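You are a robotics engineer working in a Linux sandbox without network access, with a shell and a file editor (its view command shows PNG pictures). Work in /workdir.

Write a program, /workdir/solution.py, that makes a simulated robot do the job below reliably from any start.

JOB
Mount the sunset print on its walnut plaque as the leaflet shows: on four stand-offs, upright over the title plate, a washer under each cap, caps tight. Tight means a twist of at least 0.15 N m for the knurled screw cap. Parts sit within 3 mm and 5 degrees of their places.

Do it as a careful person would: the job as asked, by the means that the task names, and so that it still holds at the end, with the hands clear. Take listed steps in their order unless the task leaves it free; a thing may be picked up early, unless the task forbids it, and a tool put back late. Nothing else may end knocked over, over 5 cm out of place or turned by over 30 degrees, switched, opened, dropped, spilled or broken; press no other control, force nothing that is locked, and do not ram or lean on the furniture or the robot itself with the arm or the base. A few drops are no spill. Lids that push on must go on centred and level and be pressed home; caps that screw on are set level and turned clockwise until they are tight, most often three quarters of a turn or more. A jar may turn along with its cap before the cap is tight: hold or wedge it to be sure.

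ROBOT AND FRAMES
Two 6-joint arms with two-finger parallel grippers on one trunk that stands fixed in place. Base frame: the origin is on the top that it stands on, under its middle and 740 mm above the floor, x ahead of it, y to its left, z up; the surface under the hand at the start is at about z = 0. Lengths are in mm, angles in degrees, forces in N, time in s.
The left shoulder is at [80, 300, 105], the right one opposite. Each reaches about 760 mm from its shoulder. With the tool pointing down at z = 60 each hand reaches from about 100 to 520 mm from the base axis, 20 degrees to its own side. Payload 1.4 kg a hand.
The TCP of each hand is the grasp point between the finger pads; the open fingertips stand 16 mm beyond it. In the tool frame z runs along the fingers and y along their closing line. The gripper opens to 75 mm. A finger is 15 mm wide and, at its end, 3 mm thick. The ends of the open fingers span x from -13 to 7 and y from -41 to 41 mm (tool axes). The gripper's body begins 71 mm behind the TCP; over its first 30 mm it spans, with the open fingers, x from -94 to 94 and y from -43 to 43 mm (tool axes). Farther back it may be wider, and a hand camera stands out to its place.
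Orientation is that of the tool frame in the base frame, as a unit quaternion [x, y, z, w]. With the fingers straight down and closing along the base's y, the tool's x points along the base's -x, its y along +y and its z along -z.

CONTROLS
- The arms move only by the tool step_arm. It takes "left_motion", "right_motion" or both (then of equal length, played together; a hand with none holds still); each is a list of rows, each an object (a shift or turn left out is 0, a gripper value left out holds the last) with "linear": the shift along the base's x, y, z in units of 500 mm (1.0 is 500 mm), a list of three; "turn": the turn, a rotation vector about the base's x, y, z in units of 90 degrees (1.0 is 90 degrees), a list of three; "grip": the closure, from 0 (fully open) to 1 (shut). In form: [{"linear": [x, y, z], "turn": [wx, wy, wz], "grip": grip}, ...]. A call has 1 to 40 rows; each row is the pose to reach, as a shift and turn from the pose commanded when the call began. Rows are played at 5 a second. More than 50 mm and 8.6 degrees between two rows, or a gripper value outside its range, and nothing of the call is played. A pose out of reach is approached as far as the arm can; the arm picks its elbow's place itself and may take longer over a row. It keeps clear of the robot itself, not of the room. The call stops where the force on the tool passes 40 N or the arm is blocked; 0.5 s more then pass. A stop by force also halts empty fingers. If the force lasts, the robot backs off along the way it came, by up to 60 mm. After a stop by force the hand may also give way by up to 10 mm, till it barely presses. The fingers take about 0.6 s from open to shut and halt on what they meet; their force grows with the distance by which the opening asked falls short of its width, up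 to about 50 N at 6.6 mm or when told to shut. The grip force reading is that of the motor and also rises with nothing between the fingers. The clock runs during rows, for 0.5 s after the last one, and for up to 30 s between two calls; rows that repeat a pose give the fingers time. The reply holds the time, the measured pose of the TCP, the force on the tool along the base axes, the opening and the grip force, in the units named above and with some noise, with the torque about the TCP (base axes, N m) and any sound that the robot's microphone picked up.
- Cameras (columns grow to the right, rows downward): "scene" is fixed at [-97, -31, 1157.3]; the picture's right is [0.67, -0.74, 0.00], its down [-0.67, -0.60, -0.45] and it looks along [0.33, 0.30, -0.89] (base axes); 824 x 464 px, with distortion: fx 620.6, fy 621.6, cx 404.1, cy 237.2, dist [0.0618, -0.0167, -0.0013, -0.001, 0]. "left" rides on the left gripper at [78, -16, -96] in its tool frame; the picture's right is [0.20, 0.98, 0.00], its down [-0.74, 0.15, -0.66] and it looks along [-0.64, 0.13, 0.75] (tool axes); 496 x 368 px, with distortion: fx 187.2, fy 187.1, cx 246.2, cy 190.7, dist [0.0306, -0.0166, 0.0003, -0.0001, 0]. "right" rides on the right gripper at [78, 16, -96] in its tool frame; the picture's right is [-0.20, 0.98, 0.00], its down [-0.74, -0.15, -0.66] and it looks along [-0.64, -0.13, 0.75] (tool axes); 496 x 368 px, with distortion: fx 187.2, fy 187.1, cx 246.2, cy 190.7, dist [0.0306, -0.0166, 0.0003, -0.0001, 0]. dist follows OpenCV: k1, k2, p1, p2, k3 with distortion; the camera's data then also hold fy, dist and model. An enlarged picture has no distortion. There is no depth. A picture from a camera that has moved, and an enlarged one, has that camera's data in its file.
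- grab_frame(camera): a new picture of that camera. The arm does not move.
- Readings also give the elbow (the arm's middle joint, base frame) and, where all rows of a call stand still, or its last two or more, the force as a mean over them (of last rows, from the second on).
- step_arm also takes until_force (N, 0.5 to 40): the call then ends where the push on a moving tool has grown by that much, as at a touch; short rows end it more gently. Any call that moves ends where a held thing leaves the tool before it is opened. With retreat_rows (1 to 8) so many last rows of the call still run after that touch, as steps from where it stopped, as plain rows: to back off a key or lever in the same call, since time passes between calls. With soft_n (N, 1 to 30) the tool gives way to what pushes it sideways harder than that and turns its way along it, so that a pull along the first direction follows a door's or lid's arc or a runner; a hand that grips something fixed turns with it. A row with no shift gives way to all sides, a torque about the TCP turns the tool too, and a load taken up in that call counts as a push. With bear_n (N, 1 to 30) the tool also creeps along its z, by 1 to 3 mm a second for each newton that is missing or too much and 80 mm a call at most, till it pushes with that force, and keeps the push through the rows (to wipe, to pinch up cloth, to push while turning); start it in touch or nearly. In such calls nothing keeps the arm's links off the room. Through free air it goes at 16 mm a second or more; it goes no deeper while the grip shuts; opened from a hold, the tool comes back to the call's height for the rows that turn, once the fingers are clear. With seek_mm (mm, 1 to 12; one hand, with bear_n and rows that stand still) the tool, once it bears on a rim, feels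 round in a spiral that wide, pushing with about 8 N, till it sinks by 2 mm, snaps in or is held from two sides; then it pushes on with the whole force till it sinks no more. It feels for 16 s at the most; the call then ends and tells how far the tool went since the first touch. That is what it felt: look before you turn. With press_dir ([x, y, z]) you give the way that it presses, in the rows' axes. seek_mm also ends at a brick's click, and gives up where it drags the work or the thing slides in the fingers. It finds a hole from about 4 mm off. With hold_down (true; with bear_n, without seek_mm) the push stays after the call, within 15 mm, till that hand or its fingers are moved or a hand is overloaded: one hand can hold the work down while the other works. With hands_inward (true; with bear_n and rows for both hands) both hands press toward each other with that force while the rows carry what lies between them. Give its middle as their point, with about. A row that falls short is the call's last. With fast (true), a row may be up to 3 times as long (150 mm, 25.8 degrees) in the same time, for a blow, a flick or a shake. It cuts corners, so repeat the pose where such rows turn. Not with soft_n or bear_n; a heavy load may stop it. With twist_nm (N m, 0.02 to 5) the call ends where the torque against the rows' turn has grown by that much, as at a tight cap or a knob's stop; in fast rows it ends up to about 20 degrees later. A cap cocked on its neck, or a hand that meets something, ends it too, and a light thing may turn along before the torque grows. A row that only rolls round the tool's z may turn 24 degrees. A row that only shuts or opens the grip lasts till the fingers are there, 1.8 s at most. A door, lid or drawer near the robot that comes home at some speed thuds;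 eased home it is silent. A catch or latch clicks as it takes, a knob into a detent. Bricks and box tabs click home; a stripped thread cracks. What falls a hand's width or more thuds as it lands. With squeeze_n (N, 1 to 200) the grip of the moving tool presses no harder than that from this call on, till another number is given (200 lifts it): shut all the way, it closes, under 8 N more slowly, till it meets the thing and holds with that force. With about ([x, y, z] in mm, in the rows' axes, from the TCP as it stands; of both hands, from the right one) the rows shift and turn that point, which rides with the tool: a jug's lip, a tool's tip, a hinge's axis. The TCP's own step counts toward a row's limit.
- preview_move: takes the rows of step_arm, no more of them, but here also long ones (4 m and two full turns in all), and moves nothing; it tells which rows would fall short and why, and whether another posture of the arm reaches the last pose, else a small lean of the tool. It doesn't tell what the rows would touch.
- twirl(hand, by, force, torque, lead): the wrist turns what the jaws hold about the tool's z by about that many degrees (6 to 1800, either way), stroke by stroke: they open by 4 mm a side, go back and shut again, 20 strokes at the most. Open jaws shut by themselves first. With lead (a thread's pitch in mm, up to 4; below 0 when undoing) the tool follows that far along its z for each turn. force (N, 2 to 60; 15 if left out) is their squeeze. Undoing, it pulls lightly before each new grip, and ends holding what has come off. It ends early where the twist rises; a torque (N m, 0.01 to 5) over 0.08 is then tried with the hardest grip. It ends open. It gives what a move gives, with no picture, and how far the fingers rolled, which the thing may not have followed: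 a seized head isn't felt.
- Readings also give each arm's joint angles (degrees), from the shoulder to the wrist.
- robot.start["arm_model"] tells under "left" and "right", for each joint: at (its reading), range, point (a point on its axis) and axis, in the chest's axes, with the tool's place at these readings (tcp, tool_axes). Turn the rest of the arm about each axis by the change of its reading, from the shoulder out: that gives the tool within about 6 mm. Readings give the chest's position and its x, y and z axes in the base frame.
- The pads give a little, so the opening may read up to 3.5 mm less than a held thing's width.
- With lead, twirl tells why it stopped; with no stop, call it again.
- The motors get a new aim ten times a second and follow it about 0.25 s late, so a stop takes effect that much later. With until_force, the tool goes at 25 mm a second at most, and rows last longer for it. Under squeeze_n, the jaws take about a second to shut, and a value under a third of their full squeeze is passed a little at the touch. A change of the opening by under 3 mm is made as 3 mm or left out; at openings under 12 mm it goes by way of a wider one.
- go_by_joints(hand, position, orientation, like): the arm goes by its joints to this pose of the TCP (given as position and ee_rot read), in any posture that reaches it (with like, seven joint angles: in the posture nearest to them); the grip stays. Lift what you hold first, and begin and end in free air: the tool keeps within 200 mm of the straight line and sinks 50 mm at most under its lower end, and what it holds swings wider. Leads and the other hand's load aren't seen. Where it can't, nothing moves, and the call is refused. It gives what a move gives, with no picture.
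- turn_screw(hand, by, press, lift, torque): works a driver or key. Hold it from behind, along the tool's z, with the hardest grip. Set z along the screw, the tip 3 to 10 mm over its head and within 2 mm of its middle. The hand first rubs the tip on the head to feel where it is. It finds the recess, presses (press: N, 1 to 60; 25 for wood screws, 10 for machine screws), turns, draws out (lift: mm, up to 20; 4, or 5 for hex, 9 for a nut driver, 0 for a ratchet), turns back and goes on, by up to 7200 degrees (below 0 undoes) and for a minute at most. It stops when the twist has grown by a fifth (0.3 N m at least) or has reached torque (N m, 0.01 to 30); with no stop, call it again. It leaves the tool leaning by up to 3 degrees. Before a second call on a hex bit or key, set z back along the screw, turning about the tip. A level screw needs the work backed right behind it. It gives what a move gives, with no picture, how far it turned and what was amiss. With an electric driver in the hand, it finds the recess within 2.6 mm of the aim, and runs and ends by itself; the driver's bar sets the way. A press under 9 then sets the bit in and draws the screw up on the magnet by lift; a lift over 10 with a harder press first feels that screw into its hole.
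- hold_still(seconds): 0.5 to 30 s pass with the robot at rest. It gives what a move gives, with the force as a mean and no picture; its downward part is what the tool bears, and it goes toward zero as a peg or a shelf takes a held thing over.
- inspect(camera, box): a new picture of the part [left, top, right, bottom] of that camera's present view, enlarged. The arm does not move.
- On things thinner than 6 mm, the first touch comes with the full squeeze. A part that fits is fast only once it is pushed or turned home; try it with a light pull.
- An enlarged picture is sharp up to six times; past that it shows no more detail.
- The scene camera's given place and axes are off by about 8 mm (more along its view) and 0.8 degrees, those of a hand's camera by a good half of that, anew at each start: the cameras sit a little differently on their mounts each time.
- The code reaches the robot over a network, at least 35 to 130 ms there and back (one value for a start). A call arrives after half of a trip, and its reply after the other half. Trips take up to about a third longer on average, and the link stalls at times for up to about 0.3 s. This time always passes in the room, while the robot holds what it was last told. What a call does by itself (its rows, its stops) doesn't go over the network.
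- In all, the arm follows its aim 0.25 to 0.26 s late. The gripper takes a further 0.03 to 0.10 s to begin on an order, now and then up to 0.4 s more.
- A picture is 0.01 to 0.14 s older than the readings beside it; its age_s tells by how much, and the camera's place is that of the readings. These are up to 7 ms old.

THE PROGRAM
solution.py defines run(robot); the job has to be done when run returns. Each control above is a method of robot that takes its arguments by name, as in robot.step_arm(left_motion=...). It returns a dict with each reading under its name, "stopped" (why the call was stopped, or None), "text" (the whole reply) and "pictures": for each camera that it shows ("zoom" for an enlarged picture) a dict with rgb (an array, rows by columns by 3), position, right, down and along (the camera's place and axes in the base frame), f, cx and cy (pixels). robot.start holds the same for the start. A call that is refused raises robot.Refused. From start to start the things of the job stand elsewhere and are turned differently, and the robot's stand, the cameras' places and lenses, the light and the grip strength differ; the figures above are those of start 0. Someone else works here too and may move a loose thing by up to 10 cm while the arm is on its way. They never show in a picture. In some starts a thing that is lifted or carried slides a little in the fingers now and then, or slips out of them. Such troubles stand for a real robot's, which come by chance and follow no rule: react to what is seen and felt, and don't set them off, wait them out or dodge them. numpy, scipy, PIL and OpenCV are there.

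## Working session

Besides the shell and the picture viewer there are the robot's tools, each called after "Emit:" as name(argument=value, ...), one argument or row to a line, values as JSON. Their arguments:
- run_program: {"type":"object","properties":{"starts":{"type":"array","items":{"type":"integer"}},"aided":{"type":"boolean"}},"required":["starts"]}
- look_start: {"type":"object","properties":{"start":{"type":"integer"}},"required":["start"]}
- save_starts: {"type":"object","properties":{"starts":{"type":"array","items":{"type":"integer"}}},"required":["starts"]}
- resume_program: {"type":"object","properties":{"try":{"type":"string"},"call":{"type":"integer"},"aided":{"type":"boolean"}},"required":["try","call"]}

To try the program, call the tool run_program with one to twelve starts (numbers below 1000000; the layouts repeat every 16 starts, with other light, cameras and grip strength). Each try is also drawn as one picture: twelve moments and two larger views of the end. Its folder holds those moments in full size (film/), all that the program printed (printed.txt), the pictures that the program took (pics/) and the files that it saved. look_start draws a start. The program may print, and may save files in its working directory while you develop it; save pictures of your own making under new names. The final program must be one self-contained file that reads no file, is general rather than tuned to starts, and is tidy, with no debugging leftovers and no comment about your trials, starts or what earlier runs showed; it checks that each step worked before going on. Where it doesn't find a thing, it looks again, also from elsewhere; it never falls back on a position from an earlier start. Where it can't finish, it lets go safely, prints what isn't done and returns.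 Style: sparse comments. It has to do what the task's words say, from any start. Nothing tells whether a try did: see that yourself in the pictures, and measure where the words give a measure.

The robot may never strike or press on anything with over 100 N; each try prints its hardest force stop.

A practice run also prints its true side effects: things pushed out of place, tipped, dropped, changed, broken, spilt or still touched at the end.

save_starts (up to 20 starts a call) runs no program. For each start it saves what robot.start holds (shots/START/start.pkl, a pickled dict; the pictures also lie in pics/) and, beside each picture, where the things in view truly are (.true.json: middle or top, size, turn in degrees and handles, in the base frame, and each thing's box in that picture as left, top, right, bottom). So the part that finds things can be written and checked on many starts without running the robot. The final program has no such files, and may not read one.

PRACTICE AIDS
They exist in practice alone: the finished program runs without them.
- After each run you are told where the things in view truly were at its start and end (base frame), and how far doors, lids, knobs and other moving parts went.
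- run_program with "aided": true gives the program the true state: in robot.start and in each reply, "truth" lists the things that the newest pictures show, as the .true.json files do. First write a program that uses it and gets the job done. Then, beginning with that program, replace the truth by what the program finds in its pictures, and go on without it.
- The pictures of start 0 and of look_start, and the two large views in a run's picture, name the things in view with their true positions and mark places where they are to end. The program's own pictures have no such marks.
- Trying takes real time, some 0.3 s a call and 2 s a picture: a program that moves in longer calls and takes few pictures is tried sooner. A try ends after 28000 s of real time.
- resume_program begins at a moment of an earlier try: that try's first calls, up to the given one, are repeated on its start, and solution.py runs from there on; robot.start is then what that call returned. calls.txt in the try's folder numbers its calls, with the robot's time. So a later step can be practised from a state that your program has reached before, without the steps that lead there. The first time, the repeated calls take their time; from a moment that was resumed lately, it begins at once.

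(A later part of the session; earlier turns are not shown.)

```bash
cd /workdir && cat src/hands.py
```

```text
PAD, TIPS, OPEN, LEAN = vec(-1., 0., 11.), vec((5., 0., 16.), (-5., 0., 16.), (-14.6, 0., 8.)), 40., 33.


class Hold:
    """A round part in the fingers: its middle in the tool frame, and the lean of the tool that sets it upright."""

    def __init__(self, kind, T):
        axis = T[:3, 2] * (-1 if kind is not CAP and T[2, 2] > 0 else 1)
        self.kind, self.middle, self.lean = kind, T[:3, 3], math.degrees(math.atan2(-axis[0], -axis[2]))
        self.taken, self.snags, self.depth, self.weight = self.held(), 0, 0., .35 * (kind is not WASHER)

    def held(self):
        return pose(down(0, self.lean).T, self.middle)

    def points(self):
        return app(self.held(), self.kind.hull())

    def foot(self):
        return app(self.held(), (0., 0., -self.kind.height / 2))

    def tool(self, foot, yaw, lean=None):
        """The tool's pose that puts the part's foot here."""
        R = down(yaw, self.lean if lean is None else lean)
        return pose(R, foot - R @ self.foot())

    def measure(self, arm, view):
        """Finds in a picture how the part sits in the fingers. Tells whether it was made out."""
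        arm.place(view)
        view = view.bare().covered(arm.hulls(), .2)
        view.T = arm.lens()
        best = first = track([view], self.kind.model, self.taken, doubt((2.5, 1., 1.), (.5, .7, .5)), (14, 14, 7, 3, 2), self.held())
        for tilt in (0., 22., -22., 45., -45.)[:0 if first.share() > .85 else 5 if self.kind is WASHER else 1]:
            fit = track([view], self.kind.model, self.held() @ pose(ry(tilt)), doubt((6., 2., 3.), (.5, 9., .5)), (40, 14, 7, 3, 2))
            best = max(best, fit, key=lambda f: f.share() + .1 * (f is first))
        if best.share() > .6:
            now = Hold(self.kind, best.T)
            self.middle, self.lean, self.taken = now.middle, now.lean, self.taken if best is first else now.taken
        print(f'    held {first.share():.2f} {best.share():.2f}', self.middle, f'{self.lean:.1f}')  #D
        return best.share() > .6

    def aim(self, arm, top):
        """Where the foot seems to be when it is on this stud's top; the pictures tell depth less well than direction."""
        return top + self.depth * unit(top - (arm.tool() @ arm.lens())[:3, 3])


def grasps(part, ground):
    """Tool poses that would hold a part by its flanks, each with a cost."""
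    flat = part.kind is WASHER
    for yaw in heading(part.axis) + np.arange(0., 360., 15.):
        ahead, across, up = part.axis @ rz(yaw)
        tilt, skew = -math.degrees(math.atan2(ahead, up)), max(0., abs(across) - .12) / .12
        for lean in ([0., 12., -12., 22., -22., LEAN, -LEAN] + [tilt] * (10 < abs(tilt) < LEAN + 4)) * int(skew < 3):
            R = down(yaw, lean)
            p = part.middle + (2 * UP if flat else part.axis * (up > .5)) - R @ PAD
            lift = max(0., ground + (.2 if flat else 2.5) - (TIPS @ R.T + p)[:, 2].min())
            for extra in (0.,) if flat else (0., 3., 5.5):
                yield (lean / 24) ** 2 + ((lift + extra) / 3.5) ** 2 + skew ** 2, pose(R, p + UP * (lift + extra))


class Hardware:
    """Brings the small parts of one kind to the studs."""
    ENTERED = 3.6

    def __init__(self, scene, kind):
        self.scene, self.kind, self.studs, self.placed = scene, kind, [0, 1, 2, 3], []

    def step(self):
        """Does what comes next. Tells whether every stud has its part."""
        arm = self.scene.holder()
        if self.placed:
            self.check(self.placed[0])
            self.placed.pop(0)
        elif arm is None:
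            self.pick()
        else:
            _, k, yaw = self.seating(arm, arm.hold)
            arm.hold.snags += 1
            if k is None or arm.hold.snags > 3:
                self.set_down(arm)
            else:
                self.seat(arm, k, yaw)
                self.release(arm, k)
        return not self.studs and not self.placed

    def release(self, arm, k):
        self.studs.remove(k)
        self.scene.stack[k] += self.kind.height
        self.placed = [k] + [j for j in range(4) if j != k and self.kind is WASHER and not self.studs]
        self.let_go(arm)

    def recover(self):
        self.scene.recover()

    def give_up(self):
        if arm := self.scene.holder():
            self.set_down(arm)

    def seating(self, arm, hold):
        """The cheapest way to put a part that is held like this on a stud: cost, stud and yaw."""
        scene, best = self.scene, (np.inf, None, None)
        for k in self.studs * int(-LEAN - 4 < hold.lean < 26 and self.floor(hold) < STUDS[0, 2] - self.ENTERED):
            top = scene.stud(k)
            scene.furnish(arm, top, idle=False)
            for yaw in range(0, 360, 15):
                tools = [hold.tool(vec(*top[:2], z), yaw) for z in (self.drop(hold, k), top[2] + 18)]
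                if (q := arm.solve(tools[0])) is not None:
                    cost = .4 - .4 * math.cos(math.radians(yaw - heading(scene.plaque.pose()[:3, 3] - top)))
                    cost += (hold.lean / 24) ** 2 + abs(abs(q[5]) - 65) / 90
                    if cost < best[0]:
                        best = min(best, (cost + scene.strain(arm, tools, OPEN), k, yaw), key=lambda b: b[0])
        return best

    def floor(self, hold):
        """How low the part's foot may go. A fingertip that touched a corner of the loose print would make it flip."""
        tips = ((TIPS - hold.foot()) @ down(0, hold.lean).T)[:, 2].min()
        return (PLAQUE[2] if self.kind is BARREL else SEAT[2]) + 2.3 - tips

    def drop(self, hold, k):
        """The height of the part's foot at which it is let go."""
        return 46.5 if self.kind is CAP else max(self.scene.stack[k] + 4.5, self.floor(hold))

    def plan(self, parts, arms):
        """The cheapest grasp of one of these parts, counting what must follow: cost, arm, part and tool pose."""
        scene, best, seats = self.scene, (np.inf, None, None, None), {}
        for part, arm in itertools.product(parts, arms):
            for cost, T in sorted(grasps(part, scene.support(part.middle)), key=lambda g: g[0]):
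                q = arm.solve(T)
                if arm.chain.room(q) < 3 or (cost := cost + np.abs(q - arm.q).max() / 150 + 3 * part.snags) > best[0]:
                    continue
                hold = Hold(self.kind, inv(T) @ along(part.axis, part.middle))
                if (key := (arm, round(hold.lean / 3))) not in seats:
                    seats[key] = min(self.seating(arm, hold)[0], 4.5 + max(0., abs(hold.lean) - LEAN) / 8)
                if (cost := cost + seats[key]) < best[0]:
                    scene.furnish(arm, part.middle, idle=False)
                    cost += scene.strain(arm, [shifted(T, h * UP) for h in (0, 12, 25)], OPEN)
                    best = min(best, (cost, arm, part, T), key=lambda b: b[0])
        return best

    def above(self, arm, T):
        """Joint angles from which to look at a grasp before making it."""
        return leaning(arm, shifted(T, 45 * UP))

    def pick(self):
        scene = self.scene
        parts = [part for part in scene.parts if part.kind is self.kind and part.votes[self.kind] > .45]
        cost, arm, part, T = self.plan(parts, scene.arms)
        if part is None:
            parts = [part for part in scene.parts if not part.examined and (part.kind is WASHER) == (self.kind is WASHER)]
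            cost, arm, part, T = self.plan(parts, scene.arms)
        if part is None:
            scene.search()
            raise Setback(f'no {self.kind.name} can be seen and reached')
        print('pick', self.kind.name, arm.side, part.middle, f'{cost:.1f} of {len(parts)}')  #D
        part.snags += 1
        scene.park(scene.other(arm))
        for _ in range(3):
            scene.travel(arm, self.above(arm, T), OPEN)
            if not self.examine(arm, part):
                return
            before, T = T, self.plan([part], [arm])[3]
            if T is None:
                raise Setback('a part cannot be grasped')
            if stride(T, before) < 30:
                break
        arm.slide(shifted(T, 22 * UP), within=2.5)
        arm.slide(T, within=1.5)
        arm.grip(0., 6, squeeze_n=45)
        print(f'  shut {arm.width:.1f}', gap(arm.tool(), T), arm.force)  #D
        if abs(arm.width + 1 - 2 * self.kind.radius) > 2.5:
            arm.grip(OPEN)
            raise Setback('the fingers missed the ' + self.kind.name)
        held = inv(arm.tool()) @ along(part.axis, part.middle)
        arm.hold = Hold(self.kind, shifted(held, (0., -held[1, 3], 0.)))
        scene.parts.remove(part)
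        arm.rise(45.)

    def examine(self, arm, part):
        """Takes a close look at where and how a part lies. Tells whether it is of the right kind."""
        scene, kind = self.scene, self.kind
        wide = arm.look()
        for thing in scene.things:
            scene.follow(thing, wide)
        close, best = arm.zoom(part.middle, 75), None
        top, ground = part.middle + UP * kind.height / 2, scene.ground(kind, part.middle)
        for px in rounds(close, top, 34)[:2] + [close.project(top)]:
            fit = examine(close, px, ground, [WASHER] if kind is WASHER else [BARREL, CAP])[0]
            best = fit if best is None or fit.worth > best.worth else best
            if best.worth > .8:
                break
        print(f'  seen {best.kind.name} {best.worth:.2f}', best.T[:3, 3] - part.middle, best.T[:3, 2])  #D
        arm.robot.stash('examine', close, T=best.T, kind=best.kind.name)  #D
        if best.worth < .62:
            scene.parts.remove(part)
            scene.list_parts([wide])
            raise Setback(f'the {kind.name} is not where it was')
        part.middle, part.axis, part.weight = best.T[:3, 3], best.T[:3, 2], 9.
        part.votes, part.examined = {best.kind: 9.}, True
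        if best.kind is not CAP and part.axis[2] < 0:
            part.axis = -part.axis
        scene.list_parts([wide])
        part.snags -= best.kind is not kind
        return best.kind is kind

    def spots(self, arm):
        """Free places on the table, those handiest for the arm at the plaque first."""
        scene = self.scene
        scene.furnish()
        middle = scene.plaque.pose()[:3, 3]
        near = min(scene.arms, key=lambda a: np.linalg.norm(a.chain.base - middle))
        P = Map(16, (90, 560), (-500, 800)).xy.reshape(-1, 2)
        free = scene.room.distance(np.pad(P, ((0, 0), (0, 2))) + (0, 0, 2, 0))
        cost = sum((np.maximum(np.abs(np.linalg.norm(P - a.chain.base[:2], axis=1) - 300) - 110, 0) / 40) ** 2 for a in (near, arm))
        cost += np.linalg.norm(P - arm.tool()[:2, 3], axis=1) / 300 + np.maximum(70 - free, 0) / 10
        return P[np.argsort(cost + 99 * (free < 30))[:60:3]]

    def set_down(self, arm):
        """Stands the held part on the table as upright as can be, to take it again in a better way."""
        scene, hold, best = self.scene, arm.hold, (np.inf, None, None)
        for n, spot in enumerate(self.spots(arm)):
            scene.furnish(arm, idle=False)
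            for yaw, lean in itertools.product(range(0, 360, 30), {np.clip(hold.lean, -m, m) for m in (22., LEAN, 42.)}):
                R = down(yaw, lean)
                low = min((hold.points() @ R.T)[:, 2].min() - 1., (TIPS @ R.T)[:, 2].min() - 1.5)
                T = pose(R, vec(*(spot - (R @ hold.middle)[:2]), -low))
                if (cost := n / 6 + ((hold.lean - lean) / 14) ** 2) < best[0]:
                    cost += scene.strain(arm, [T, shifted(T, 30 * UP)], OPEN)
                    best = min(best, (cost, T, hold.lean - lean), key=lambda b: b[0])
        _, T, tilt = best
        if T is None:
            raise Setback('there is no room to set a part down')
        print('set down', app(T, hold.middle), tilt)  #D
        scene.travel(arm, self.above(arm, T))
        arm.slide(shifted(T, 12 * UP), within=2.)
        arm.slide(T, within=1.5)
        part = Part(app(arm.tool(), hold.middle))
        part.middle[2], part.votes = self.kind.height / 2, {self.kind: 9.}
        self.let_go(arm)
        scene.parts.append(part)

    def let_go(self, arm):
        arm.hold = None
        arm.grip(OPEN, 3)
        arm.rise(45.)

    def sight(self, arm, k):
        """Looks at the stud and the held part. Tells whether the part was made out."""
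        if arm.width < self.kind.radius:
            raise Setback(f'the {self.kind.name} has left the fingers')
        close = self.scene.sight(arm, k)
        seen = arm.hold.measure(arm, close)
        arm.robot.stash('sight', close, H=arm.hold.held(), kind=self.kind.name, k=k, stack=list(self.scene.stack), mounted=self.scene.mounted, plaque=self.scene.plaque.pose())  #D
        print('    miss', arm.misses(arm.hold.foot()[None], self.scene.stud(k))[0])  #D
        return seen

    def seat(self, arm, k, yaw):
        scene, hold, lean = self.scene, arm.hold, arm.hold.lean
        print('seat', k, yaw, f'{hold.lean:.1f}')  #D
        scene.travel(arm, arm.solve(hold.tool(scene.stud(k) + 18 * UP, yaw)))
        self.sight(arm, k)
        for _ in range(4):
            if abs(hold.lean - lean) > 7:
                raise Setback(f'the {self.kind.name} has turned in the fingers')
            arm.slide(hold.tool(scene.stud(k) + 5 * UP, yaw), within=2.)
            for _ in range(3):
                arm.line_up(hold.foot()[None], hold.aim(arm, scene.stud(k)), 4.5, .45)
                self.sight(arm, k)
                if np.linalg.norm(arm.misses(hold.foot()[None], hold.aim(arm, scene.stud(k)))[0, :2]) < .6:
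                    break
            if self.thread(arm, k):
                if app(arm.tool(), hold.foot())[2] > self.drop(hold, k) + 2:
                    arm.slide(hold.tool(vec(*scene.stud(k)[:2], self.drop(hold, k)), yaw), 6.)
                return
            arm.dip(hold.foot(), scene.stud(k)[2] + 7.)
        raise Setback(f'the {self.kind.name} does not go on the stud')

    def thread(self, arm, k):
        """Lowers the part, and tells whether the stud has gone into it."""
        hold, lean = arm.hold, arm.hold.lean
        for depth in (5.5, 8.):
            arm.dip(hold.foot(), max(hold.aim(arm, self.scene.stud(k))[2] - depth, self.floor(hold)))
            felt = (self.scene.stud(k) - app(arm.tool(), hold.foot()))[2]
            known = self.sight(arm, k)
            seen = self.scene.stud(k) - app(arm.tool(), hold.foot())
            print(f'  dip {felt:.1f}', seen, arm.aim - arm.q, arm.force)  #D
            if abs(hold.lean - lean) > 12 or self.kind is WASHER and not known:
                return False
            if (felt + seen[2]) / 2 > self.ENTERED:
                return np.linalg.norm(seen[:2]) < 3
            if (felt + seen[2]) / 2 < self.ENTERED - 1.5:
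                break
        if abs(hold.lean - lean) < 4:
            hold.depth += .7 * (np.clip(1.2 * seen[2], -3., 3.) - hold.depth)
        return False

    def height(self, arm, k, close, z, play):
        """How high the middle of the part on this stud is, about z; None if the picture shows no such part."""
        T = pose(p=vec(*self.scene.stud(k)[:2], z))
        fit = track([close], self.kind.model, T, doubt(play, 1.), (20, 10, 5, 2))
        arm.robot.stash('check', close, T=fit.T, kind=self.kind.name)  #D
        print(f'  check {fit.share():.2f} {fit.hits()} z {fit.T[2, 3]:.1f}', gap(fit.T, T))  #D
        return fit.T[2, 3] if fit.share() > .5 and np.linalg.norm(gap(fit.T, T)[:2]) < 4 else None

    def check(self, k):
        """Makes sure that the part rests on its stud, if need be from several places."""
        scene, z = self.scene, self.scene.stack[k] - self.kind.height / 2
        for arm in scene.arms:
            if math.dist(arm.tool()[:3, 3], scene.stud(k)) < 70:
                if self.height(arm, k, arm.zoom(scene.stud(k), 75), z, (1.5, 1.5, .7)):
                    return
        for _ in range(2):
            arm = scene.regard(scene.arms, scene.stud(k)[None], 165.)
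            if self.height(arm, k, scene.sight(arm, k), z, (1., 1., .7)):
                return
        self.missing(arm, k, z - self.kind.height / 2)

    def missing(self, arm, k, stack):
        """Searches for a part that should be on this stud; it may be leaning against it."""
        self.studs.append(k)
        self.scene.stack[k], self.placed = stack, []
        self.scene.search([arm])
        if all(math.dist(part.middle[:2], self.scene.stud(k)[:2]) > 15 for part in self.scene.parts):
            self.scene.parts.append(part := Part(self.scene.stud(k) - UP))
            part.votes, part.snags = {self.kind: 1.}, -2
        raise Setback(f'the {self.kind.name} is not on its stud')
```

```bash
cd /workdir && cat src/caps.py src/job.py src/arm.py
```

```text
class Caps(Hardware):
    """Sets the caps on the studs and screws them down."""
    ENTERED, START, HOME, THREAD, FIRM = 2.4, 52.6, 49., 1340., .36

    def __init__(self, scene):
        super().__init__(scene, CAP)
        self.turned, self.first, self.stalls, self.tried = 0., None, 0, []

    def release(self, arm, k):
        self.turned, self.first, self.stalls, self.tried = 0., None, 0, []
        self.scene.stack[k] = self.START - CAP.height / 2
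        super().release(arm, k)

    def around(self, k, yaw, lean=0., z=51.5):
        R = down(yaw, lean)
        return pose(R, vec(*self.scene.stud(k)[:2], z) - R @ PAD)

    def arc(self, arm, k, lean):
        """The longest run of yaws, clockwise, through which this arm can turn the cap."""
        self.scene.furnish(arm, self.scene.stud(k), idle=False)
        best, run, roll = [], [], None
        for yaw in range(720, 0, -10):
            T = self.around(k, yaw, lean)
            if self.scene.strain(arm, [T], OPEN, 4.) > 1.2:
                run = []
                continue
            roll, last = arm.solve(T)[5], roll
            run = (run if run and abs(roll - last) < 40 else []) + [yaw]
            best = max(best, run, key=len)
        spare = max(0, len(best) - 21) // 2
        return best[spare:spare + 21]

    def swing(self, arm, k, lean, start, end, z, pace, **options):
        """Turns the hand about the stud."""
        yaws = np.linspace(start, end, int(abs(end - start) / 2.5) + 2)
        arm.follow([arm.solve(self.around(k, yaw, lean, z)) for yaw in yaws], pace, **options)

    def stroke(self, arm, k, lean, start, end):
        """Grips the cap, turns it and goes back: fast with a grip that would slip, near the end slowly. Tells whether it is tight."""
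        slow = self.turned + start - end > self.THREAD - 250
        arm.grip(0., 5, squeeze_n=200 if slow else 35)
        if abs(arm.width + 1 - 2 * CAP.radius) > 3:
            raise Setback('the fingers missed the cap')
        try:
            self.swing(arm, k, lean, start, end, 50., 34. if slow else 85., twist_nm=.2, fast=not slow)
            resisted = arm.torque[2] > .2
        except Stopped:
            resisted = True
        turned = (start - heading(-arm.tool()[:3, 0]) + 30) % 360 - 30
        print(f'  stroke {slow} {resisted} w {arm.width:.1f} turned {turned:.0f} of {self.turned:.0f}', arm.aim - arm.q, arm.force, arm.torque, app(arm.tool(), PAD) - self.scene.stud(k))  #D
        self.turned += turned
        tight = resisted and arm.width > CAP.radius and self.withstands(arm, k, lean, start - turned)
        arm.grip(OPEN, 3)
        if resisted:
            arm.settle()
        self.swing(arm, k, lean, start - turned, start, 51.5, 85., fast=True)
        return tight

    def withstands(self, arm, k, lean, yaw):
        """Twists on in small steps with the hardest grip, till the wrist bears well over the twist that is asked or the fingers slip."""
        arm.grip(0., 2, squeeze_n=200)
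        most, self.stalls = 0., self.stalls + 1
        for ahead in range(2, 21, 2):
            arm.follow([arm.solve(self.around(k, yaw - ahead, lean, 50.))])
            print(f'   twist {ahead} {wrap(yaw - heading(-arm.tool()[:3, 0])):.1f} {arm.torque[2]:.2f}')  #D
            most = max(most, arm.torque[2])
            if most > self.FIRM or ahead > 5 and arm.torque[2] < max(.13, most - .08):
                break
        return most > max(.23, self.FIRM - .04 * self.stalls)

    def level(self, arm, k):
        z = self.height(arm, k, self.scene.sight(arm, k), self.START - 3.6 * min(1., self.turned / self.THREAD), (.6, .6, 3.))
        self.first = self.first or z
        return z

    def check(self, k):
        """Turns the cap until it is tight and has come down."""
        scene = self.scene
        ways = [(arm, lean, self.arc(arm, k, lean)) for arm in scene.arms for lean in (0., 12., -12.)]
        arm, lean, yaws = max(ways, key=lambda w: min(len(w[2]), 15) - abs(w[1]) / 3 - 2 * (w[0] in scene.parked) - 4 * self.tried.count(w[:2]))
        self.tried.append((arm, lean))
        print('tighten', k, arm.side, lean, yaws[:1], len(yaws))  #D
        if len(yaws) < 4:
            raise Setback('there is no room to turn a cap')
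        scene.park(scene.other(arm))
        scene.travel(arm, leaning(arm, self.around(k, yaws[0], lean, 85.)), OPEN)
        seen, self.first = self.level(arm, k), self.first
        for z in (66., 51.5):
            arm.slide(self.around(k, yaws[0], lean, z), 6., within=1.5)
        if self.level(arm, k) is None and seen is None:
            self.missing(arm, k, SEAT[2] + WASHER.height)
        for n in itertools.count(1):
            if self.turned > 2 * self.THREAD or n > 40:
                raise Setback('a cap does not get tight')
            tight = self.stroke(arm, k, lean, yaws[0], yaws[-1])
            if tight or n % 4 == 0:
                z = self.level(arm, k)
                if tight and z and (z < self.first - 2 or z < self.HOME + 1.5):
                    break
            arm.slide(self.around(k, yaws[0], lean), within=2.)
        scene.stack[k] = self.HOME + CAP.height / 2
        arm.rise(30.)


class Survey:
    """Finds the plaque, the print, the board and the small parts."""

    def __init__(self, scene):
        self.scene, self.todo = scene, list(scene.arms)

    def step(self):
        scene = self.scene
        if self.todo:
            scene.survey(self.todo[0])
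            scene.park(self.todo.pop(0))
            return False
        if not (scene.plaque.known and scene.print.known):
            scene.search()
            raise Setback('the plaque or the print is not to be seen')
        scene.rest = shifted(scene.print.pose(), -PRINT[2] * UP)
        view = scene.overhead.look()
        for thing in sorted(scene.things, key=lambda thing: -thing.known * thing.shown(view)):
            if thing.known:
                fit = thing.watch(view)
                print('  overhead', thing.top, scene.belief.x[thing.at], fit and (round(fit.share(), 2), int(fit.hits())))  #D
        print('  parts', [(p.kind.name[0], *p.middle[:2].round().astype(int).tolist(), round(float(max(p.votes.values())), 1)) for p in scene.parts], 'wall', scene.room.wall)  #D
        return True

    def recover(self):
        self.scene.recover()

    def give_up(self):
        pass


def carry_out(stage, setbacks=10):
    """Runs a stage to its end. Gives the last setback if it cannot be finished."""
    trouble, last = False, 'too many tries'
    for _ in range(60):
        try:
            if trouble:
                trouble = False
                stage.recover()
            stage.scene.robot.checkpoint(type(stage).__name__, STATE)  #D
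            if stage.step():
                return None
        except (Setback, stage.scene.robot.Refused) as why:
            trouble, last, setbacks = True, why, setbacks - 1
            print('SETBACK', why, traceback.extract_tb(why.__traceback__)[1:][-3:] and [f.name for f in traceback.extract_tb(why.__traceback__)[1:]])  #D
            if setbacks < 0:
                break
    return last


def finish(scene, stages):
    global STATE  #D
    STATE = scene, stages  #D
    while stages and not (why := carry_out(stages[0][1])):
        stages.pop(0)
        if len(stages) < UNTIL: return  #D
    if stages:
        print(f'Not done: {", ".join(name for name, _ in stages)} ({why}).')
        with contextlib.suppress(Setback, scene.robot.Refused):
            stages[0][1].recover()
        with contextlib.suppress(Setback, scene.robot.Refused):
            stages[0][1].give_up()
    for arm in scene.arms:
        with contextlib.suppress(Setback, scene.robot.Refused):
            scene.lift(arm)
            scene.park(arm)


def run(robot):
    scene = Scene(robot)
    finish(scene, [('finding the parts', Survey(scene)), ('the stand-offs', Hardware(scene, BARREL)),
                   ('the print', Mounting(scene)), ('the washers', Hardware(scene, WASHER)), ('the caps', Caps(scene))])


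VERBOSE = False  #D
class Setback(Exception):
    """A step went wrong in a way that another try may mend."""


class Stopped(Setback):
    """The robot ended a move early."""


def stride(A, B):
    """The size of a step between two poses in mm, a turn counted like the shift that takes as long."""
    d = gap(A, B)
    return max(np.linalg.norm(d[:3]), 5.6 * np.linalg.norm(d[3:]))


def fewest_turns(J, off):
    """Joint turns that undo an error, by the joints whose jerks disturb least."""
    J, off, best = np.r_[J, np.diag([.25] * 5 + [.08])], np.r_[off, np.zeros(6)], []
    for used in map(np.array, list(itertools.product((0, 1), repeat=6))[1:]):
        turns = -np.linalg.lstsq(J * used, off, rcond=None)[0] * used
        jerks = np.log1p((.15 * np.linalg.norm(J, axis=0)) ** 2) @ used
        best.append((jerks + 2.5 * np.sum((off + J @ turns) ** 2), np.clip(turns, -4, 4)))
    return min(best, key=lambda b: b[0])[1]


class Arm:
    """One arm. Joint angles are as read; poses are true ones, as far as the belief knows the arm's errors."""
    SOFT, FRICTION = vec(.7, .7, .7, 3., 3., 3.), vec(.45, .2, .2, .55, .55, .75)
    LOCAL = np.r_[[1.2] * 3, [.3] * 3]

    def __init__(self, robot, side, belief):
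        self.robot, self.side, self.belief = robot, side, belief
        self.chain = Chain(side, robot.start['arm_model'][side], robot.start['chest position'][2])
        self.trim, self.kick, self.gain, self.hold = np.zeros((2, 6)), np.zeros((2, 6)), np.ones(3), None
        # base shift, joint offsets, camera shift and turn, backlash, what remains near the present posture
        self.at = belief.add(np.r_[np.zeros(15), [.1] * 6, np.zeros(6)],
                             np.r_[[25.] * 3, 1., 1., 1., 4., 3., 3., [6.] * 3, [.5] * 3, [.05] * 6, self.LOCAL])
        self.aim = self.q = self.angles(robot.start)
        self.note(robot.start)
        home = self.chain.fk(self.q)
        self.mount = inv(home) @ View(robot.start['pictures'][side]).T
        belief.learn(lambda x: gap(self.tool(x=x), home)[:3], self.at, doubt(4., 0.)[:3, :3])
        self.wide = self.make_view(robot.start['pictures'][side])

    def angles(self, reply):
        """The joint angles, refined by the position, which is read more finely."""
        q = self.chain.angles(reply[self.side + '_joint angles'])
        p = self.chain.fk(q)[:3, 3]
        J = np.stack([(self.chain.fk(q + d * 1e-3)[:3, 3] - p) * 1e3 for d in np.eye(6)], 1)
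        return q + np.linalg.solve(J.T @ J + 9 * np.eye(6), J.T @ (reply[self.side + '_position'] - p))

    def note(self, reply):
        q = self.angles(reply)
        self.belief.fade(self.at[21:], .985 * self.near(q), self.LOCAL)
        self.q, self.joints = q, list(reply[self.side + '_joint angles'])
        self.width, self.squeeze = reply[self.side + '_width'], reply[self.side + '_grip_force']
        self.force, self.torque = vec(*reply[self.side + '_wrist_force']), vec(*reply[self.side + '_ft_torque'])
        low, high = self.lags(q)
        self.slack = np.clip(1.3 * (2 * (self.aim - q) - low - high) / (high - low), -1, 1)

    def near(self, q):
        return math.exp(-(np.abs(q - self.q).max() / 50) ** 2)

    def lags(self, q):
        """By how much the joints trail their aims on their ways down and up, from weight and friction."""
        F = np.array(self.chain.frames(q))
        axes = F[range(6), :3, (2, 1, 1, 1, 2, 0)]

        def torque(p, weight, joints=6):
            return weight / 1000 * np.cross(axes, p - F[:6, :3, 3])[:, 2] * (np.arange(6) < joints)

        own = torque(F[2, :3, 3], 8.8, 2) + torque(F[3, :3, 3], 7.4, 3) + torque(app(F[6], (-30., 0., -105.)), 9.8)
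        load = torque(app(F[6], self.hold.held()[:3, 3]), self.hold.weight) if self.hold else 0.
        friction = self.FRICTION + .25 * self.SOFT * np.abs(own + load)
        return self.SOFT * (load + .06 * own) + np.outer((-1, 1), friction) + self.trim

    def tool(self, q=None, slack=0., x=None, local=1.):
        e = (self.belief.x if x is None else x)[self.at]
        if q is None:
            q, slack = self.q, self.slack
        return moved(shifted(self.chain.fk(q + e[3:9] - e[15:21] * slack), e[:3]), local * e[21:])

    def pose(self, x=None):
        return self.tool(x=x)

    def lens(self, x=None):
        """The camera's pose in the tool frame."""
        return moved(self.mount, (self.belief.x if x is None else x)[self.at][9:15])

    def solve(self, T):
        e = self.belief.x[self.at]
        q = self.chain.ik(shifted(moved(T, -e[21:]), -e[:3]))
        return None if q is None else q - e[3:9]

    def make_view(self, pic):
        view = View(pic, self.gain)
        view.source, view.q, view.slack, view.width = self, self.q, self.slack, self.width
        self.gain = view.gain
        self.place(view)
        return view.covered(self.hulls() + self.load())

    def hulls(self):
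        return [app(self.tool(), hull) for hull in hand_hulls(self.width)]

    def load(self):
        return [app(self.tool(), self.hold.points())] if self.hold else []

    def camera(self, view, x=None):
        return self.tool(view.q, view.slack, x, self.near(view.q)) @ self.lens(x)

    def shake(self, view):
        """How far (mm, degrees) the camera may have been from there."""
        return self.LOCAL * math.sqrt(1.02 - self.near(view.q) ** 2)

    def place(self, view):
        view.T = self.camera(view)

    def find_fingers(self, views):
        """Learns from the fingers' outline where the camera sits on the hand."""
        bare = [v.bare() for v in views]
        for v in bare:
            v.T = self.mount
        along = self.mount[:3, 2]
        fit = max((track(bare, finger_model, np.eye(4), doubt(6., .3), (14, 8, 4, 2, 2), pose(p=d * along))
                   for d in (-7, 0, 7)), key=Fit.hits)
        tip = vec(3., 0., 12.)
        seen = app(inv(self.mount) @ fit.T, tip)
        if fit.share() > .55 and fit.spread(tip) < 1.5:
            self.belief.learn(lambda x: app(self.lens(x), seen) - tip, self.at, np.eye(3) * .7 ** 2)

    def call(self, name, **args):
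        reply = getattr(self.robot, name)(**args)
        self.note(reply)
        return reply

    def play(self, aims, grip=None, **options):
        """Plays joint aims as rows."""
        fk, rows, last = self.chain.fk, [], self.aim
        for aim in aims:
            aim = np.clip(aim, self.chain.lo + .1, self.chain.hi - .1)
            n = int(stride(fk(aim), fk(last)) / (138 if options.get('fast') else 46)) + 1
            rows += [last + (aim - last) * (i + 1) / n for i in range(n)]
            last = aim
        for i in range(0, len(rows), 40):
            part = rows[i:i + 40]
            steps = [gap(fk(aim), fk(self.aim)) for aim in part]
            motion = [{'linear': (d[:3] / 500).tolist(), 'turn': (d[3:] / 90).tolist()} for d in steps]
            if grip is not None:
                motion = [dict(row, grip=1 - grip / 75) for row in motion]
            self.aim = part[-1]
            reply = self.call('step_arm', **{self.side + '_motion': motion}, **options)
            if reply['stopped']:
                self.aim = self.q
                raise Stopped(reply['stopped'])
            if 'out of reach' in reply['text']:
                short = np.abs(self.aim - self.q).max()
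                self.settle()
                if short > 8:
                    raise Setback('a pose is out of reach')

    def settle(self):
        """Makes the commanded pose, from which rows count, the present one."""
        q = self.q
        T = self.chain.fk(q)
        with contextlib.suppress(self.robot.Refused):
            reply = self.robot.go_by_joints(hand=self.side, position=T[:3, 3].tolist(), like=self.joints,
                                            orientation=Rot.from_matrix(T[:3, :3]).as_quat().tolist())
            self.aim = q
            self.note(reply)

    def follow(self, path, pace=34., **options):
        """Goes through these joint angles, aiming ahead by what friction holds back."""
        if any(q is None for q in path):
            raise Setback('a pose is out of reach')
        points = np.array([self.q, *path])
        tools = [self.chain.fk(q) for q in points]
        lengths = [max(stride(a, b), 4 * np.abs(p - q).max(), 1e-3)
                   for a, b, p, q in zip(tools, tools[1:], points, points[1:])]
        marks = np.r_[0, np.cumsum(lengths)]
        left, stops = min(1.5, pace), [marks[-1]]
        while stops[0] > 1.3 * left:
            stops.insert(0, stops[0] - left)
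            left = min(3 * left, pace)
        stops = np.union1d(stops, [m for m, d in zip(marks[1:], lengths) if d > 20])
        last, aims = self.q, []
        low, high = self.lags(last)
        side = (self.aim - last - low) / (high - low)
        for s in stops:
            q = vec(*(np.interp(s, marks, column) for column in points.T))
            side = np.where((np.ptp(points, axis=0) > .15) & (q != last), q > last, np.clip(side, 0, 1))
            low, high = self.lags(q)
            aims.append(q + low + side * (high - low))
            last = q
        self.play(aims + aims[-1:], **options)
        for j in np.nonzero((np.abs(points[-1] - points[-2]) > 1.5) & (np.abs(self.q - last) < .7) & (self.hold is None))[0]:
            self.trim[int(side[j]), j] += .1 * (last - self.q)[j]

    def straight(self, T, start=None):
        """Joint angles along a straight line to this pose, or None."""
        start = self.tool() if start is None else start
        n = int(stride(T, start) / 12) + 1
        path = [self.solve(moved(start, gap(T, start) * (i + 1) / n)) for i in range(n)]
        return None if min(map(self.chain.room, path)) < -1.5 else path

    def slide(self, T, pace=12., within=None):
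        """Goes straight to a pose, and corrects until it is within so many mm."""
        path = self.straight(T)
        if path is None:
            raise Setback('a pose is out of reach')
        self.follow(path, pace)
        self.kick = np.zeros((2, 6))
        for _ in range(5 * (within is not None)):
            turns = path[-1] - self.q
            if np.linalg.norm(gap(T, self.tool())[:3]) < within or np.abs(turns).max() < .2:
                break
            self.adjust(turns * (np.abs(turns) >= .2))

    def rise(self, height, pace=12.):
        """Goes straight up as far as it can, swinging the fingers outward where the wrist needs that."""
        path = [leaning(self, shifted(self.tool(), h * UP), 0.) for h in np.arange(height, 0., -9.)[::-1]]
        if path := list(itertools.takewhile(lambda q: q is not None, path)):
            self.follow(path, pace)

    def jog(self, *goals):
        """Turns some joints a little, step after step; the others are left to their friction."""
        aims, q = [self.aim], self.q
        for goal in goals:
            low, high = self.lags(goal) + self.kick
            aim = np.where(goal == q, aims[-1], goal + np.where(goal > q, high, low))
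            # with the wrist nearly folded, a sudden step would upset its other joints
            rows = 1 + int(np.abs(aim - aims[-1]).max() * min(6., abs(math.tan(math.radians(q[4])))) / 2)
            aims, q = [*aims, *np.linspace(aims[-1], aim, rows + 1)[1:], aim, aim], goal
        self.play(aims[1:])

    def adjust(self, turns, back=np.zeros(6)):
        """Turns joints, some after a step back, and learns by how much they fall short."""
        goal = self.q + turns
        self.jog(*[self.q + back] * int(back.any()), goal)
        for j in np.nonzero(turns)[0]:
            side = int(turns[j] > back[j])
            self.kick[side, j] = np.clip(self.kick[side, j] + .45 * (goal - self.q)[j], -1, 1)

    def misses(self, points, goals, turns=0.):
        """By how much (x, y) points of the tool would miss their goals if the shoulder alone took them down, and their heights."""
        at, on = (app(self.tool(self.q + turns + d, self.slack), points) for d in (0., .01 * np.eye(6)[1]))
        off, way = at - goals, on - at
        return off - way * off[:, 2:] / way[:, 2:] * (1, 1, 0)

    def line_up(self, points, goals, height, within, over=2.5):
        """Brings points of the tool over their goals. Joints move in jerks, so as few as will do are tried until it fits."""
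        scale = vec(within, within, over)
        for n in range(30):
            off = self.misses(points, goals)
            left = (off - height * UP) / scale
            if np.linalg.norm(left, axis=1).max() < 1 + n / 30:
                return
            J = np.stack([(self.misses(points, goals, .01 * d) - off) * 100 for d in np.eye(6)], -1)
            rise, J = J[:, 2].mean(0), (J / scale[:, None]).reshape(-1, 6) / math.sqrt(len(off))
            turns = fewest_turns(J, left.ravel() / math.sqrt(len(off)))
            back = np.where(np.abs(rise) > .5, np.sign(rise), -np.sign(self.slack + 1e-6))
            start = self.q  #D
            self.adjust(turns, .6 * back * (turns != 0) * (np.abs(turns) < .35))
            if VERBOSE: print('      up', n, off.round(1).tolist(), turns, self.q - start)  #D
        print('    line_up gave up', off)  #D

    def dip(self, point, z):
        """Takes a point of the tool to this height by the shoulder alone, which does not make it skid where it touches."""
        shoulder = np.eye(6)[1]
        at, on = (app(self.tool(self.q + d * shoulder, self.slack), point)[2] for d in (0., 1.))
        self.jog(self.q + shoulder * (z - at) / (on - at))

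    def grip(self, width, rows=2, **options):
        self.play([self.aim] * rows, grip=width, **options)

    def widen(self, width):
        """Opens the fingers in small steps, so that they push what they meet and do not strike it."""
        steps = np.arange(width, self.width + 3., -3.3)[::-1]
        self.call('step_arm', **{self.side + '_motion': [{'grip': 1 - w / 75} for w in (*steps, width)]})

    def picture(self, name, **args):
        """A picture taken at rest."""
        for _ in range(3):
            pic, = getattr(self.robot, name)(camera=self.side, **args)['pictures'].values()
            if stride(View(pic).T, self.chain.fk(self.q) @ self.mount) < 1.2:
                break
            self.call('hold_still', seconds=.5)
        return self.make_view(pic)

    def look(self):
        self.wide = self.picture('grab_frame')
        return self.wide

    def zoom(self, point, span):
        """An enlarged picture, span mm wide at this point."""
        return self.picture('inspect', box=self.wide.box(app(inv(self.tool() @ self.lens()), point), span))
```

```bash
cd /workdir && python3 t1.py '[9]' 2>&1 | tail -20; cat dev.py; cat exp/base.py exp/full.py; cat build.sh res.sh
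```

```text
== 9 [270. 399.] print plan ('l', 2, 0, 15, -1) 6.7
   take tilt 18.0
  onward inf 3.6 3.6 (('r', 0, -20, -30, 1), array([400.,   0., 210.]), 98)
  regard right 5.1 [ -12. -193.  202.]
      dist 279 elev 46 face 46 vis 0.86 [ -1.  -3.  98.  65.  63. 108.]
  onward 1.5 4.4 1.5 None
   lay tilt 14.0
   FAIL there is no place to look from
  regard left 3.5 [-153.  -10.  210.]
      dist 259 elev 54 face None vis 0.96 [ 36. -28. 106.  78. -11.  33.]
   8s
import json,pickle,glob,os,sys,time
for f in 'kin cam edge things belief arm find parts room scene hands sheet caps'.split()+os.environ.get('MORE','').split():
    exec(compile(open(f'/workdir/src/{f}.py').read(),f'/workdir/src/{f}.py','exec'))
from tile import tile
np.set_printoptions(precision=2,suppress=True,linewidth=170)
def loadpic(path):
    d=json.load(open(path[:-4]+'.json'));d['rgb']=cv2.imread(path)[:,:,::-1].copy();return d
def load(path): return View(loadpic(path))
def draw(v,T,model,z=2,im=None,col=(255,255,0)):
    if im is None: im=cv2.resize((v.rgb[:,:,::-1]*(.6+.4*v.open[...,None])).astype(np.uint8),None,fx=z,fy=z,interpolation=cv2.INTER_CUBIC)
    eye=app(inv(T),v.T[:3,3])
    for e in model(eye,v):
        if not len(e.P):continue
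        P,_=e.seen_from(eye);px=v.pix(app(inv(v.T)@T,P))
        for p in px[v.clear(px)]: cv2.circle(im,tuple(np.round(((p+.5)*z-.5)*16).astype(int).tolist()),14,col,-1,cv2.LINE_AA,4)
    return im
class Fake: pass
def survey_data(d):
    """arms and views of a logged survey run"""
    L=pickle.load(open(d+'/log.pkl','rb'));r=Fake();r.start=dict(L[0]['out']);r.start['pictures']={c:loadpic(f'{d}/pics/000_{c}.png') for c in ('left','right')}
    B=Belief();arms={s:Arm(r,s,B) for s in ('left','right')};views={s:[arms[s].make_view(r.start['pictures'][s])] for s in arms}
    files={s:sorted(glob.glob(f'{d}/pics/*_{s}.png'))[1:] for s in arms};cmd={s:a.chain.fk(a.q) for s,a in arms.items()};truth={}
    for e in L:
        for t in e['out'].get('truth') or []: truth[(t['name'],tuple(t['centre']))]=t
        if e['name']=='step_arm':
            for s,a in arms.items():
                if s+'_motion' in e['args']:
                    w=e['args'][s+'_motion'][-1];cmd[s]=moved(cmd[s],np.r_[vec(*w['linear'])*500,vec(*w['turn'])*90]);a.aim=a.chain.ik(cmd[s]);a.note(e['out'])
        if e['name']=='grab_frame':
            s=e['args']['camera'];p=loadpic(files[s].pop(0));a=arms[s];a.q=a.chain.ik(View(p).T@inv(a.mount));views[s].append(a.make_view(p))
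    return r,B,arms,views,list(truth.values())
def unstash(k):
    v=View.__new__(View);v.__dict__.update(k['view']);v.rgb=cv2.imdecode(v.jpg,1);v.open=cv2.imdecode(v.mask,0).astype(np.float32);v.img=(v.rgb*v.gain).astype(np.float32);return v
def _set(v,d):
    v.__dict__.update(d)
    if 'img' not in d: v.img=(v.rgb*v.gain).astype(np.float32);v.open=np.unpackbits(v.open)[:v.h*v.w].reshape(v.h,v.w).astype(np.float32)
def _copy(v):
    c=View.__new__(View);c.__dict__.update(v.__dict__);return c
View.__setstate__,View.__copy__=_set,_copy
def ck(run,tag='Mounting',n=0):
    fs=sorted(glob.glob(f'/workdir/runs/{run}/ck_*_{tag}.pkl'),key=lambda f:int(f.split('ck_')[1].split('_')[0])) if isinstance(tag,str) else glob.glob(f'/workdir/runs/{run}/ck_{tag}_*.pkl')
    path=fs[n]
    class U(pickle.Unpickler):
        def persistent_load(_,k): return Fake() if k=='robot' else cv2.imread(os.path.dirname(path)+'/'+k) if k.endswith('.png') else globals().get(k,Fake)
    return U(open(path,'rb')).load()
RUNS={0:'023_start16',2:'022_start2',3:'023_start19',4:'023_start20',5:'023_start21',6:'022_start6',7:'023_start23',8:'022_start8',9:'023_start25',11:'023_start27',12:'023_start28',14:'023_start30',15:'023_start31'}
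def layout(s):
    if s in RUNS: return ck(RUNS[s])[0]
    S=ck({1:'023_start17',10:'023_start26',13:'022_start13'}[s],'Hardware',-1)[0];S.stack=[39.]*4;S.parts=[p for p in S.parts if p.kind is not BARREL];return S


import pickle,time,traceback,os,io,sys,glob
np.set_printoptions(precision=2,suppress=True,linewidth=170)
T0=time.time();LIMIT=45;CAPS=4
class Enough(Exception): pass
import builtins
DBG=[]
def print(*a,**k):
    if not DBG: DBG.append(open('dbg.txt','w'))
    builtins.print(*a,file=DBG[0],flush=True)
    if str(a[0]).startswith(('Not done','ENOUGH')): builtins.print(*a)
class Log:
    def __init__(s,robot):
        s.r=robot; s.log=[]; s.start=robot.start; s.Refused=robot.Refused; s.tag=None; s.truth={}; s.keep=[]
        s.log.append(dict(name='start',args={},out={k:v for k,v in robot.start.items() if k!='pictures'},tag=None)); s.first=0; s.imgs={}
    def __getattr__(s,n):
        def f(**k):
            if time.time()-T0>LIMIT*60: raise Enough('real time is up')
            try: o=getattr(s.r,n)(**k)
            except s.Refused as e:
                s.log.append(dict(name=n,args=k,out=None,tag=str(e)));print('  ! refused',e);raise
            for t in o.get('truth') or []: s.truth[(t['name'],tuple(t['centre']))]=t
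            s.log.append(dict(name=n,args=k,out={a:b for a,b in o.items() if a!='pictures'},tag=s.tag))
            if o['stopped'] or 'out of reach' in o['text']: print('  !',s.n(),n,o['stopped'],[l[:200] for l in o['text'].split('\n') if 'reach' in l])
            for l in o['text'].split('\n'):
                if 'sound' in l or 'heard' in l: print('  ~',s.n(),l[:150])
            return o
        return f
    def n(s): return s.first+len(s.log)-1
    def stash(s,tag,v,keep=False,**k):
        if not keep: v.source.place(v)
        d={a:b for a,b in v.__dict__.items() if a not in('source','img','rgb','open')}
        d['jpg']=cv2.imencode('.png',v.rgb)[1];d['mask']=cv2.imencode('.png',v.open.astype(np.uint8))[1]
        s.keep.append(dict(tag=tag,view=d,lens=v.source.lens() if hasattr(v.source,'lens') else None,call=s.n(),**k))
    def save(s):
        pickle.dump(s.log,open('log.pkl','wb'));pickle.dump((s.keep,list(s.truth.values())),open('keep.pkl','wb'))
    def names(s): return {id(v):k for k,v in globals().items() if isinstance(v,(type,Kind,type(run))) and getattr(v,'__module__',None)==run.__module__ or k in('PRINT','UP')}
    def checkpoint(s,tag,state):
        names=s.names()
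        class P(pickle.Pickler):
            def persistent_id(_,o):
                if o is s: return 'robot'
                if isinstance(o,np.ndarray) and o.dtype==np.uint8 and o.ndim==3:
                    if id(o) not in s.imgs:
                        s.imgs[id(o)]=(o,f'ck_img{len(s.imgs)}.png');cv2.imwrite(s.imgs[id(o)][1],o)
                    return s.imgs[id(o)][1]
                return names.get(id(o))
        S=state[0] if isinstance(state,tuple) else state
        with open(f'ck_{s.n()}_{tag}.pkl','wb') as f: P(f).dump(state)
        if tag!=s.tag: print(f'== {tag} call {s.n()} cpu {time.process_time():.0f} real {(time.time()-T0)/60:.1f}')
        s.tag=tag
        if tag=='Caps' and state[1][0][1].placed is None and 4-len(state[1][0][1].studs)>=CAPS: raise Enough('caps')
    def restore(s,path):
        class U(pickle.Unpickler):
            def persistent_load(_,k): return s if k=='robot' else cv2.imread(os.path.dirname(path)+'/'+k) if k.endswith('.png') else globals()[k]
        s.first=int(os.path.basename(path).split('_')[1])
        return U(open(path,'rb')).load()
def _get(v):
    d=dict(v.__dict__);del d['img'];d['open']=np.packbits(v.open>0);return d
def _set(v,d):
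    v.__dict__.update(d)
    if 'img' not in d: v.img=(v.rgb*v.gain).astype(np.float32);v.open=np.unpackbits(v.open)[:v.h*v.w].reshape(v.h,v.w).astype(np.float32)
def _copy(v):
    c=View.__new__(View);c.__dict__.update(v.__dict__);return c
View.__getstate__,View.__setstate__,View.__copy__=_get,_set,_copy
real_run=globals().get('run')
def run(robot):
    r=Log(robot)
    try: main(r)
    except Enough as e: print('ENOUGH',e,r.n(),f'{(time.time()-T0)/60:.0f} min')
    except Exception: print(traceback.format_exc());raise
    finally: print('END',r.n(),f'{(time.time()-T0)/60:.1f} min cpu {time.process_time():.0f}');r.save()
def show(tag,o): print('>>',tag,'|',' / '.join(l for l in o['text'].split('\n') if not l.startswith(('right_','chest','left_elbow','left_joint','left_ee','left_pos')))[:500])
UNTIL=0;LIMIT=80
def main(r): real_run(r)
#!/bin/bash
cd /workdir
S=""; for m in kin cam edge things belief arm find parts room scene hands sheet caps job; do [ -f src/$m.py ] && S="$S src/$m.py"; done
if [ -n "$1" ]; then cat $S exp/base.py exp/$1.py > solution.py; else cat $S | grep -v '#D$' > solution.py; fi
python3 -m py_compile solution.py && wc -l solution.py
#!/bin/bash
# ./res.sh RUN CALL [UNTIL]: build a solution that resumes from the checkpoint of that call
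cd /workdir; f=$(ls /workdir/runs/$1/ck_$2_*.pkl | tail -1)
cat > exp/res.py <<F
UNTIL=${3:-0}
def main(r): finish(*r.restore('$f'))
F
./build.sh res; echo $f
```

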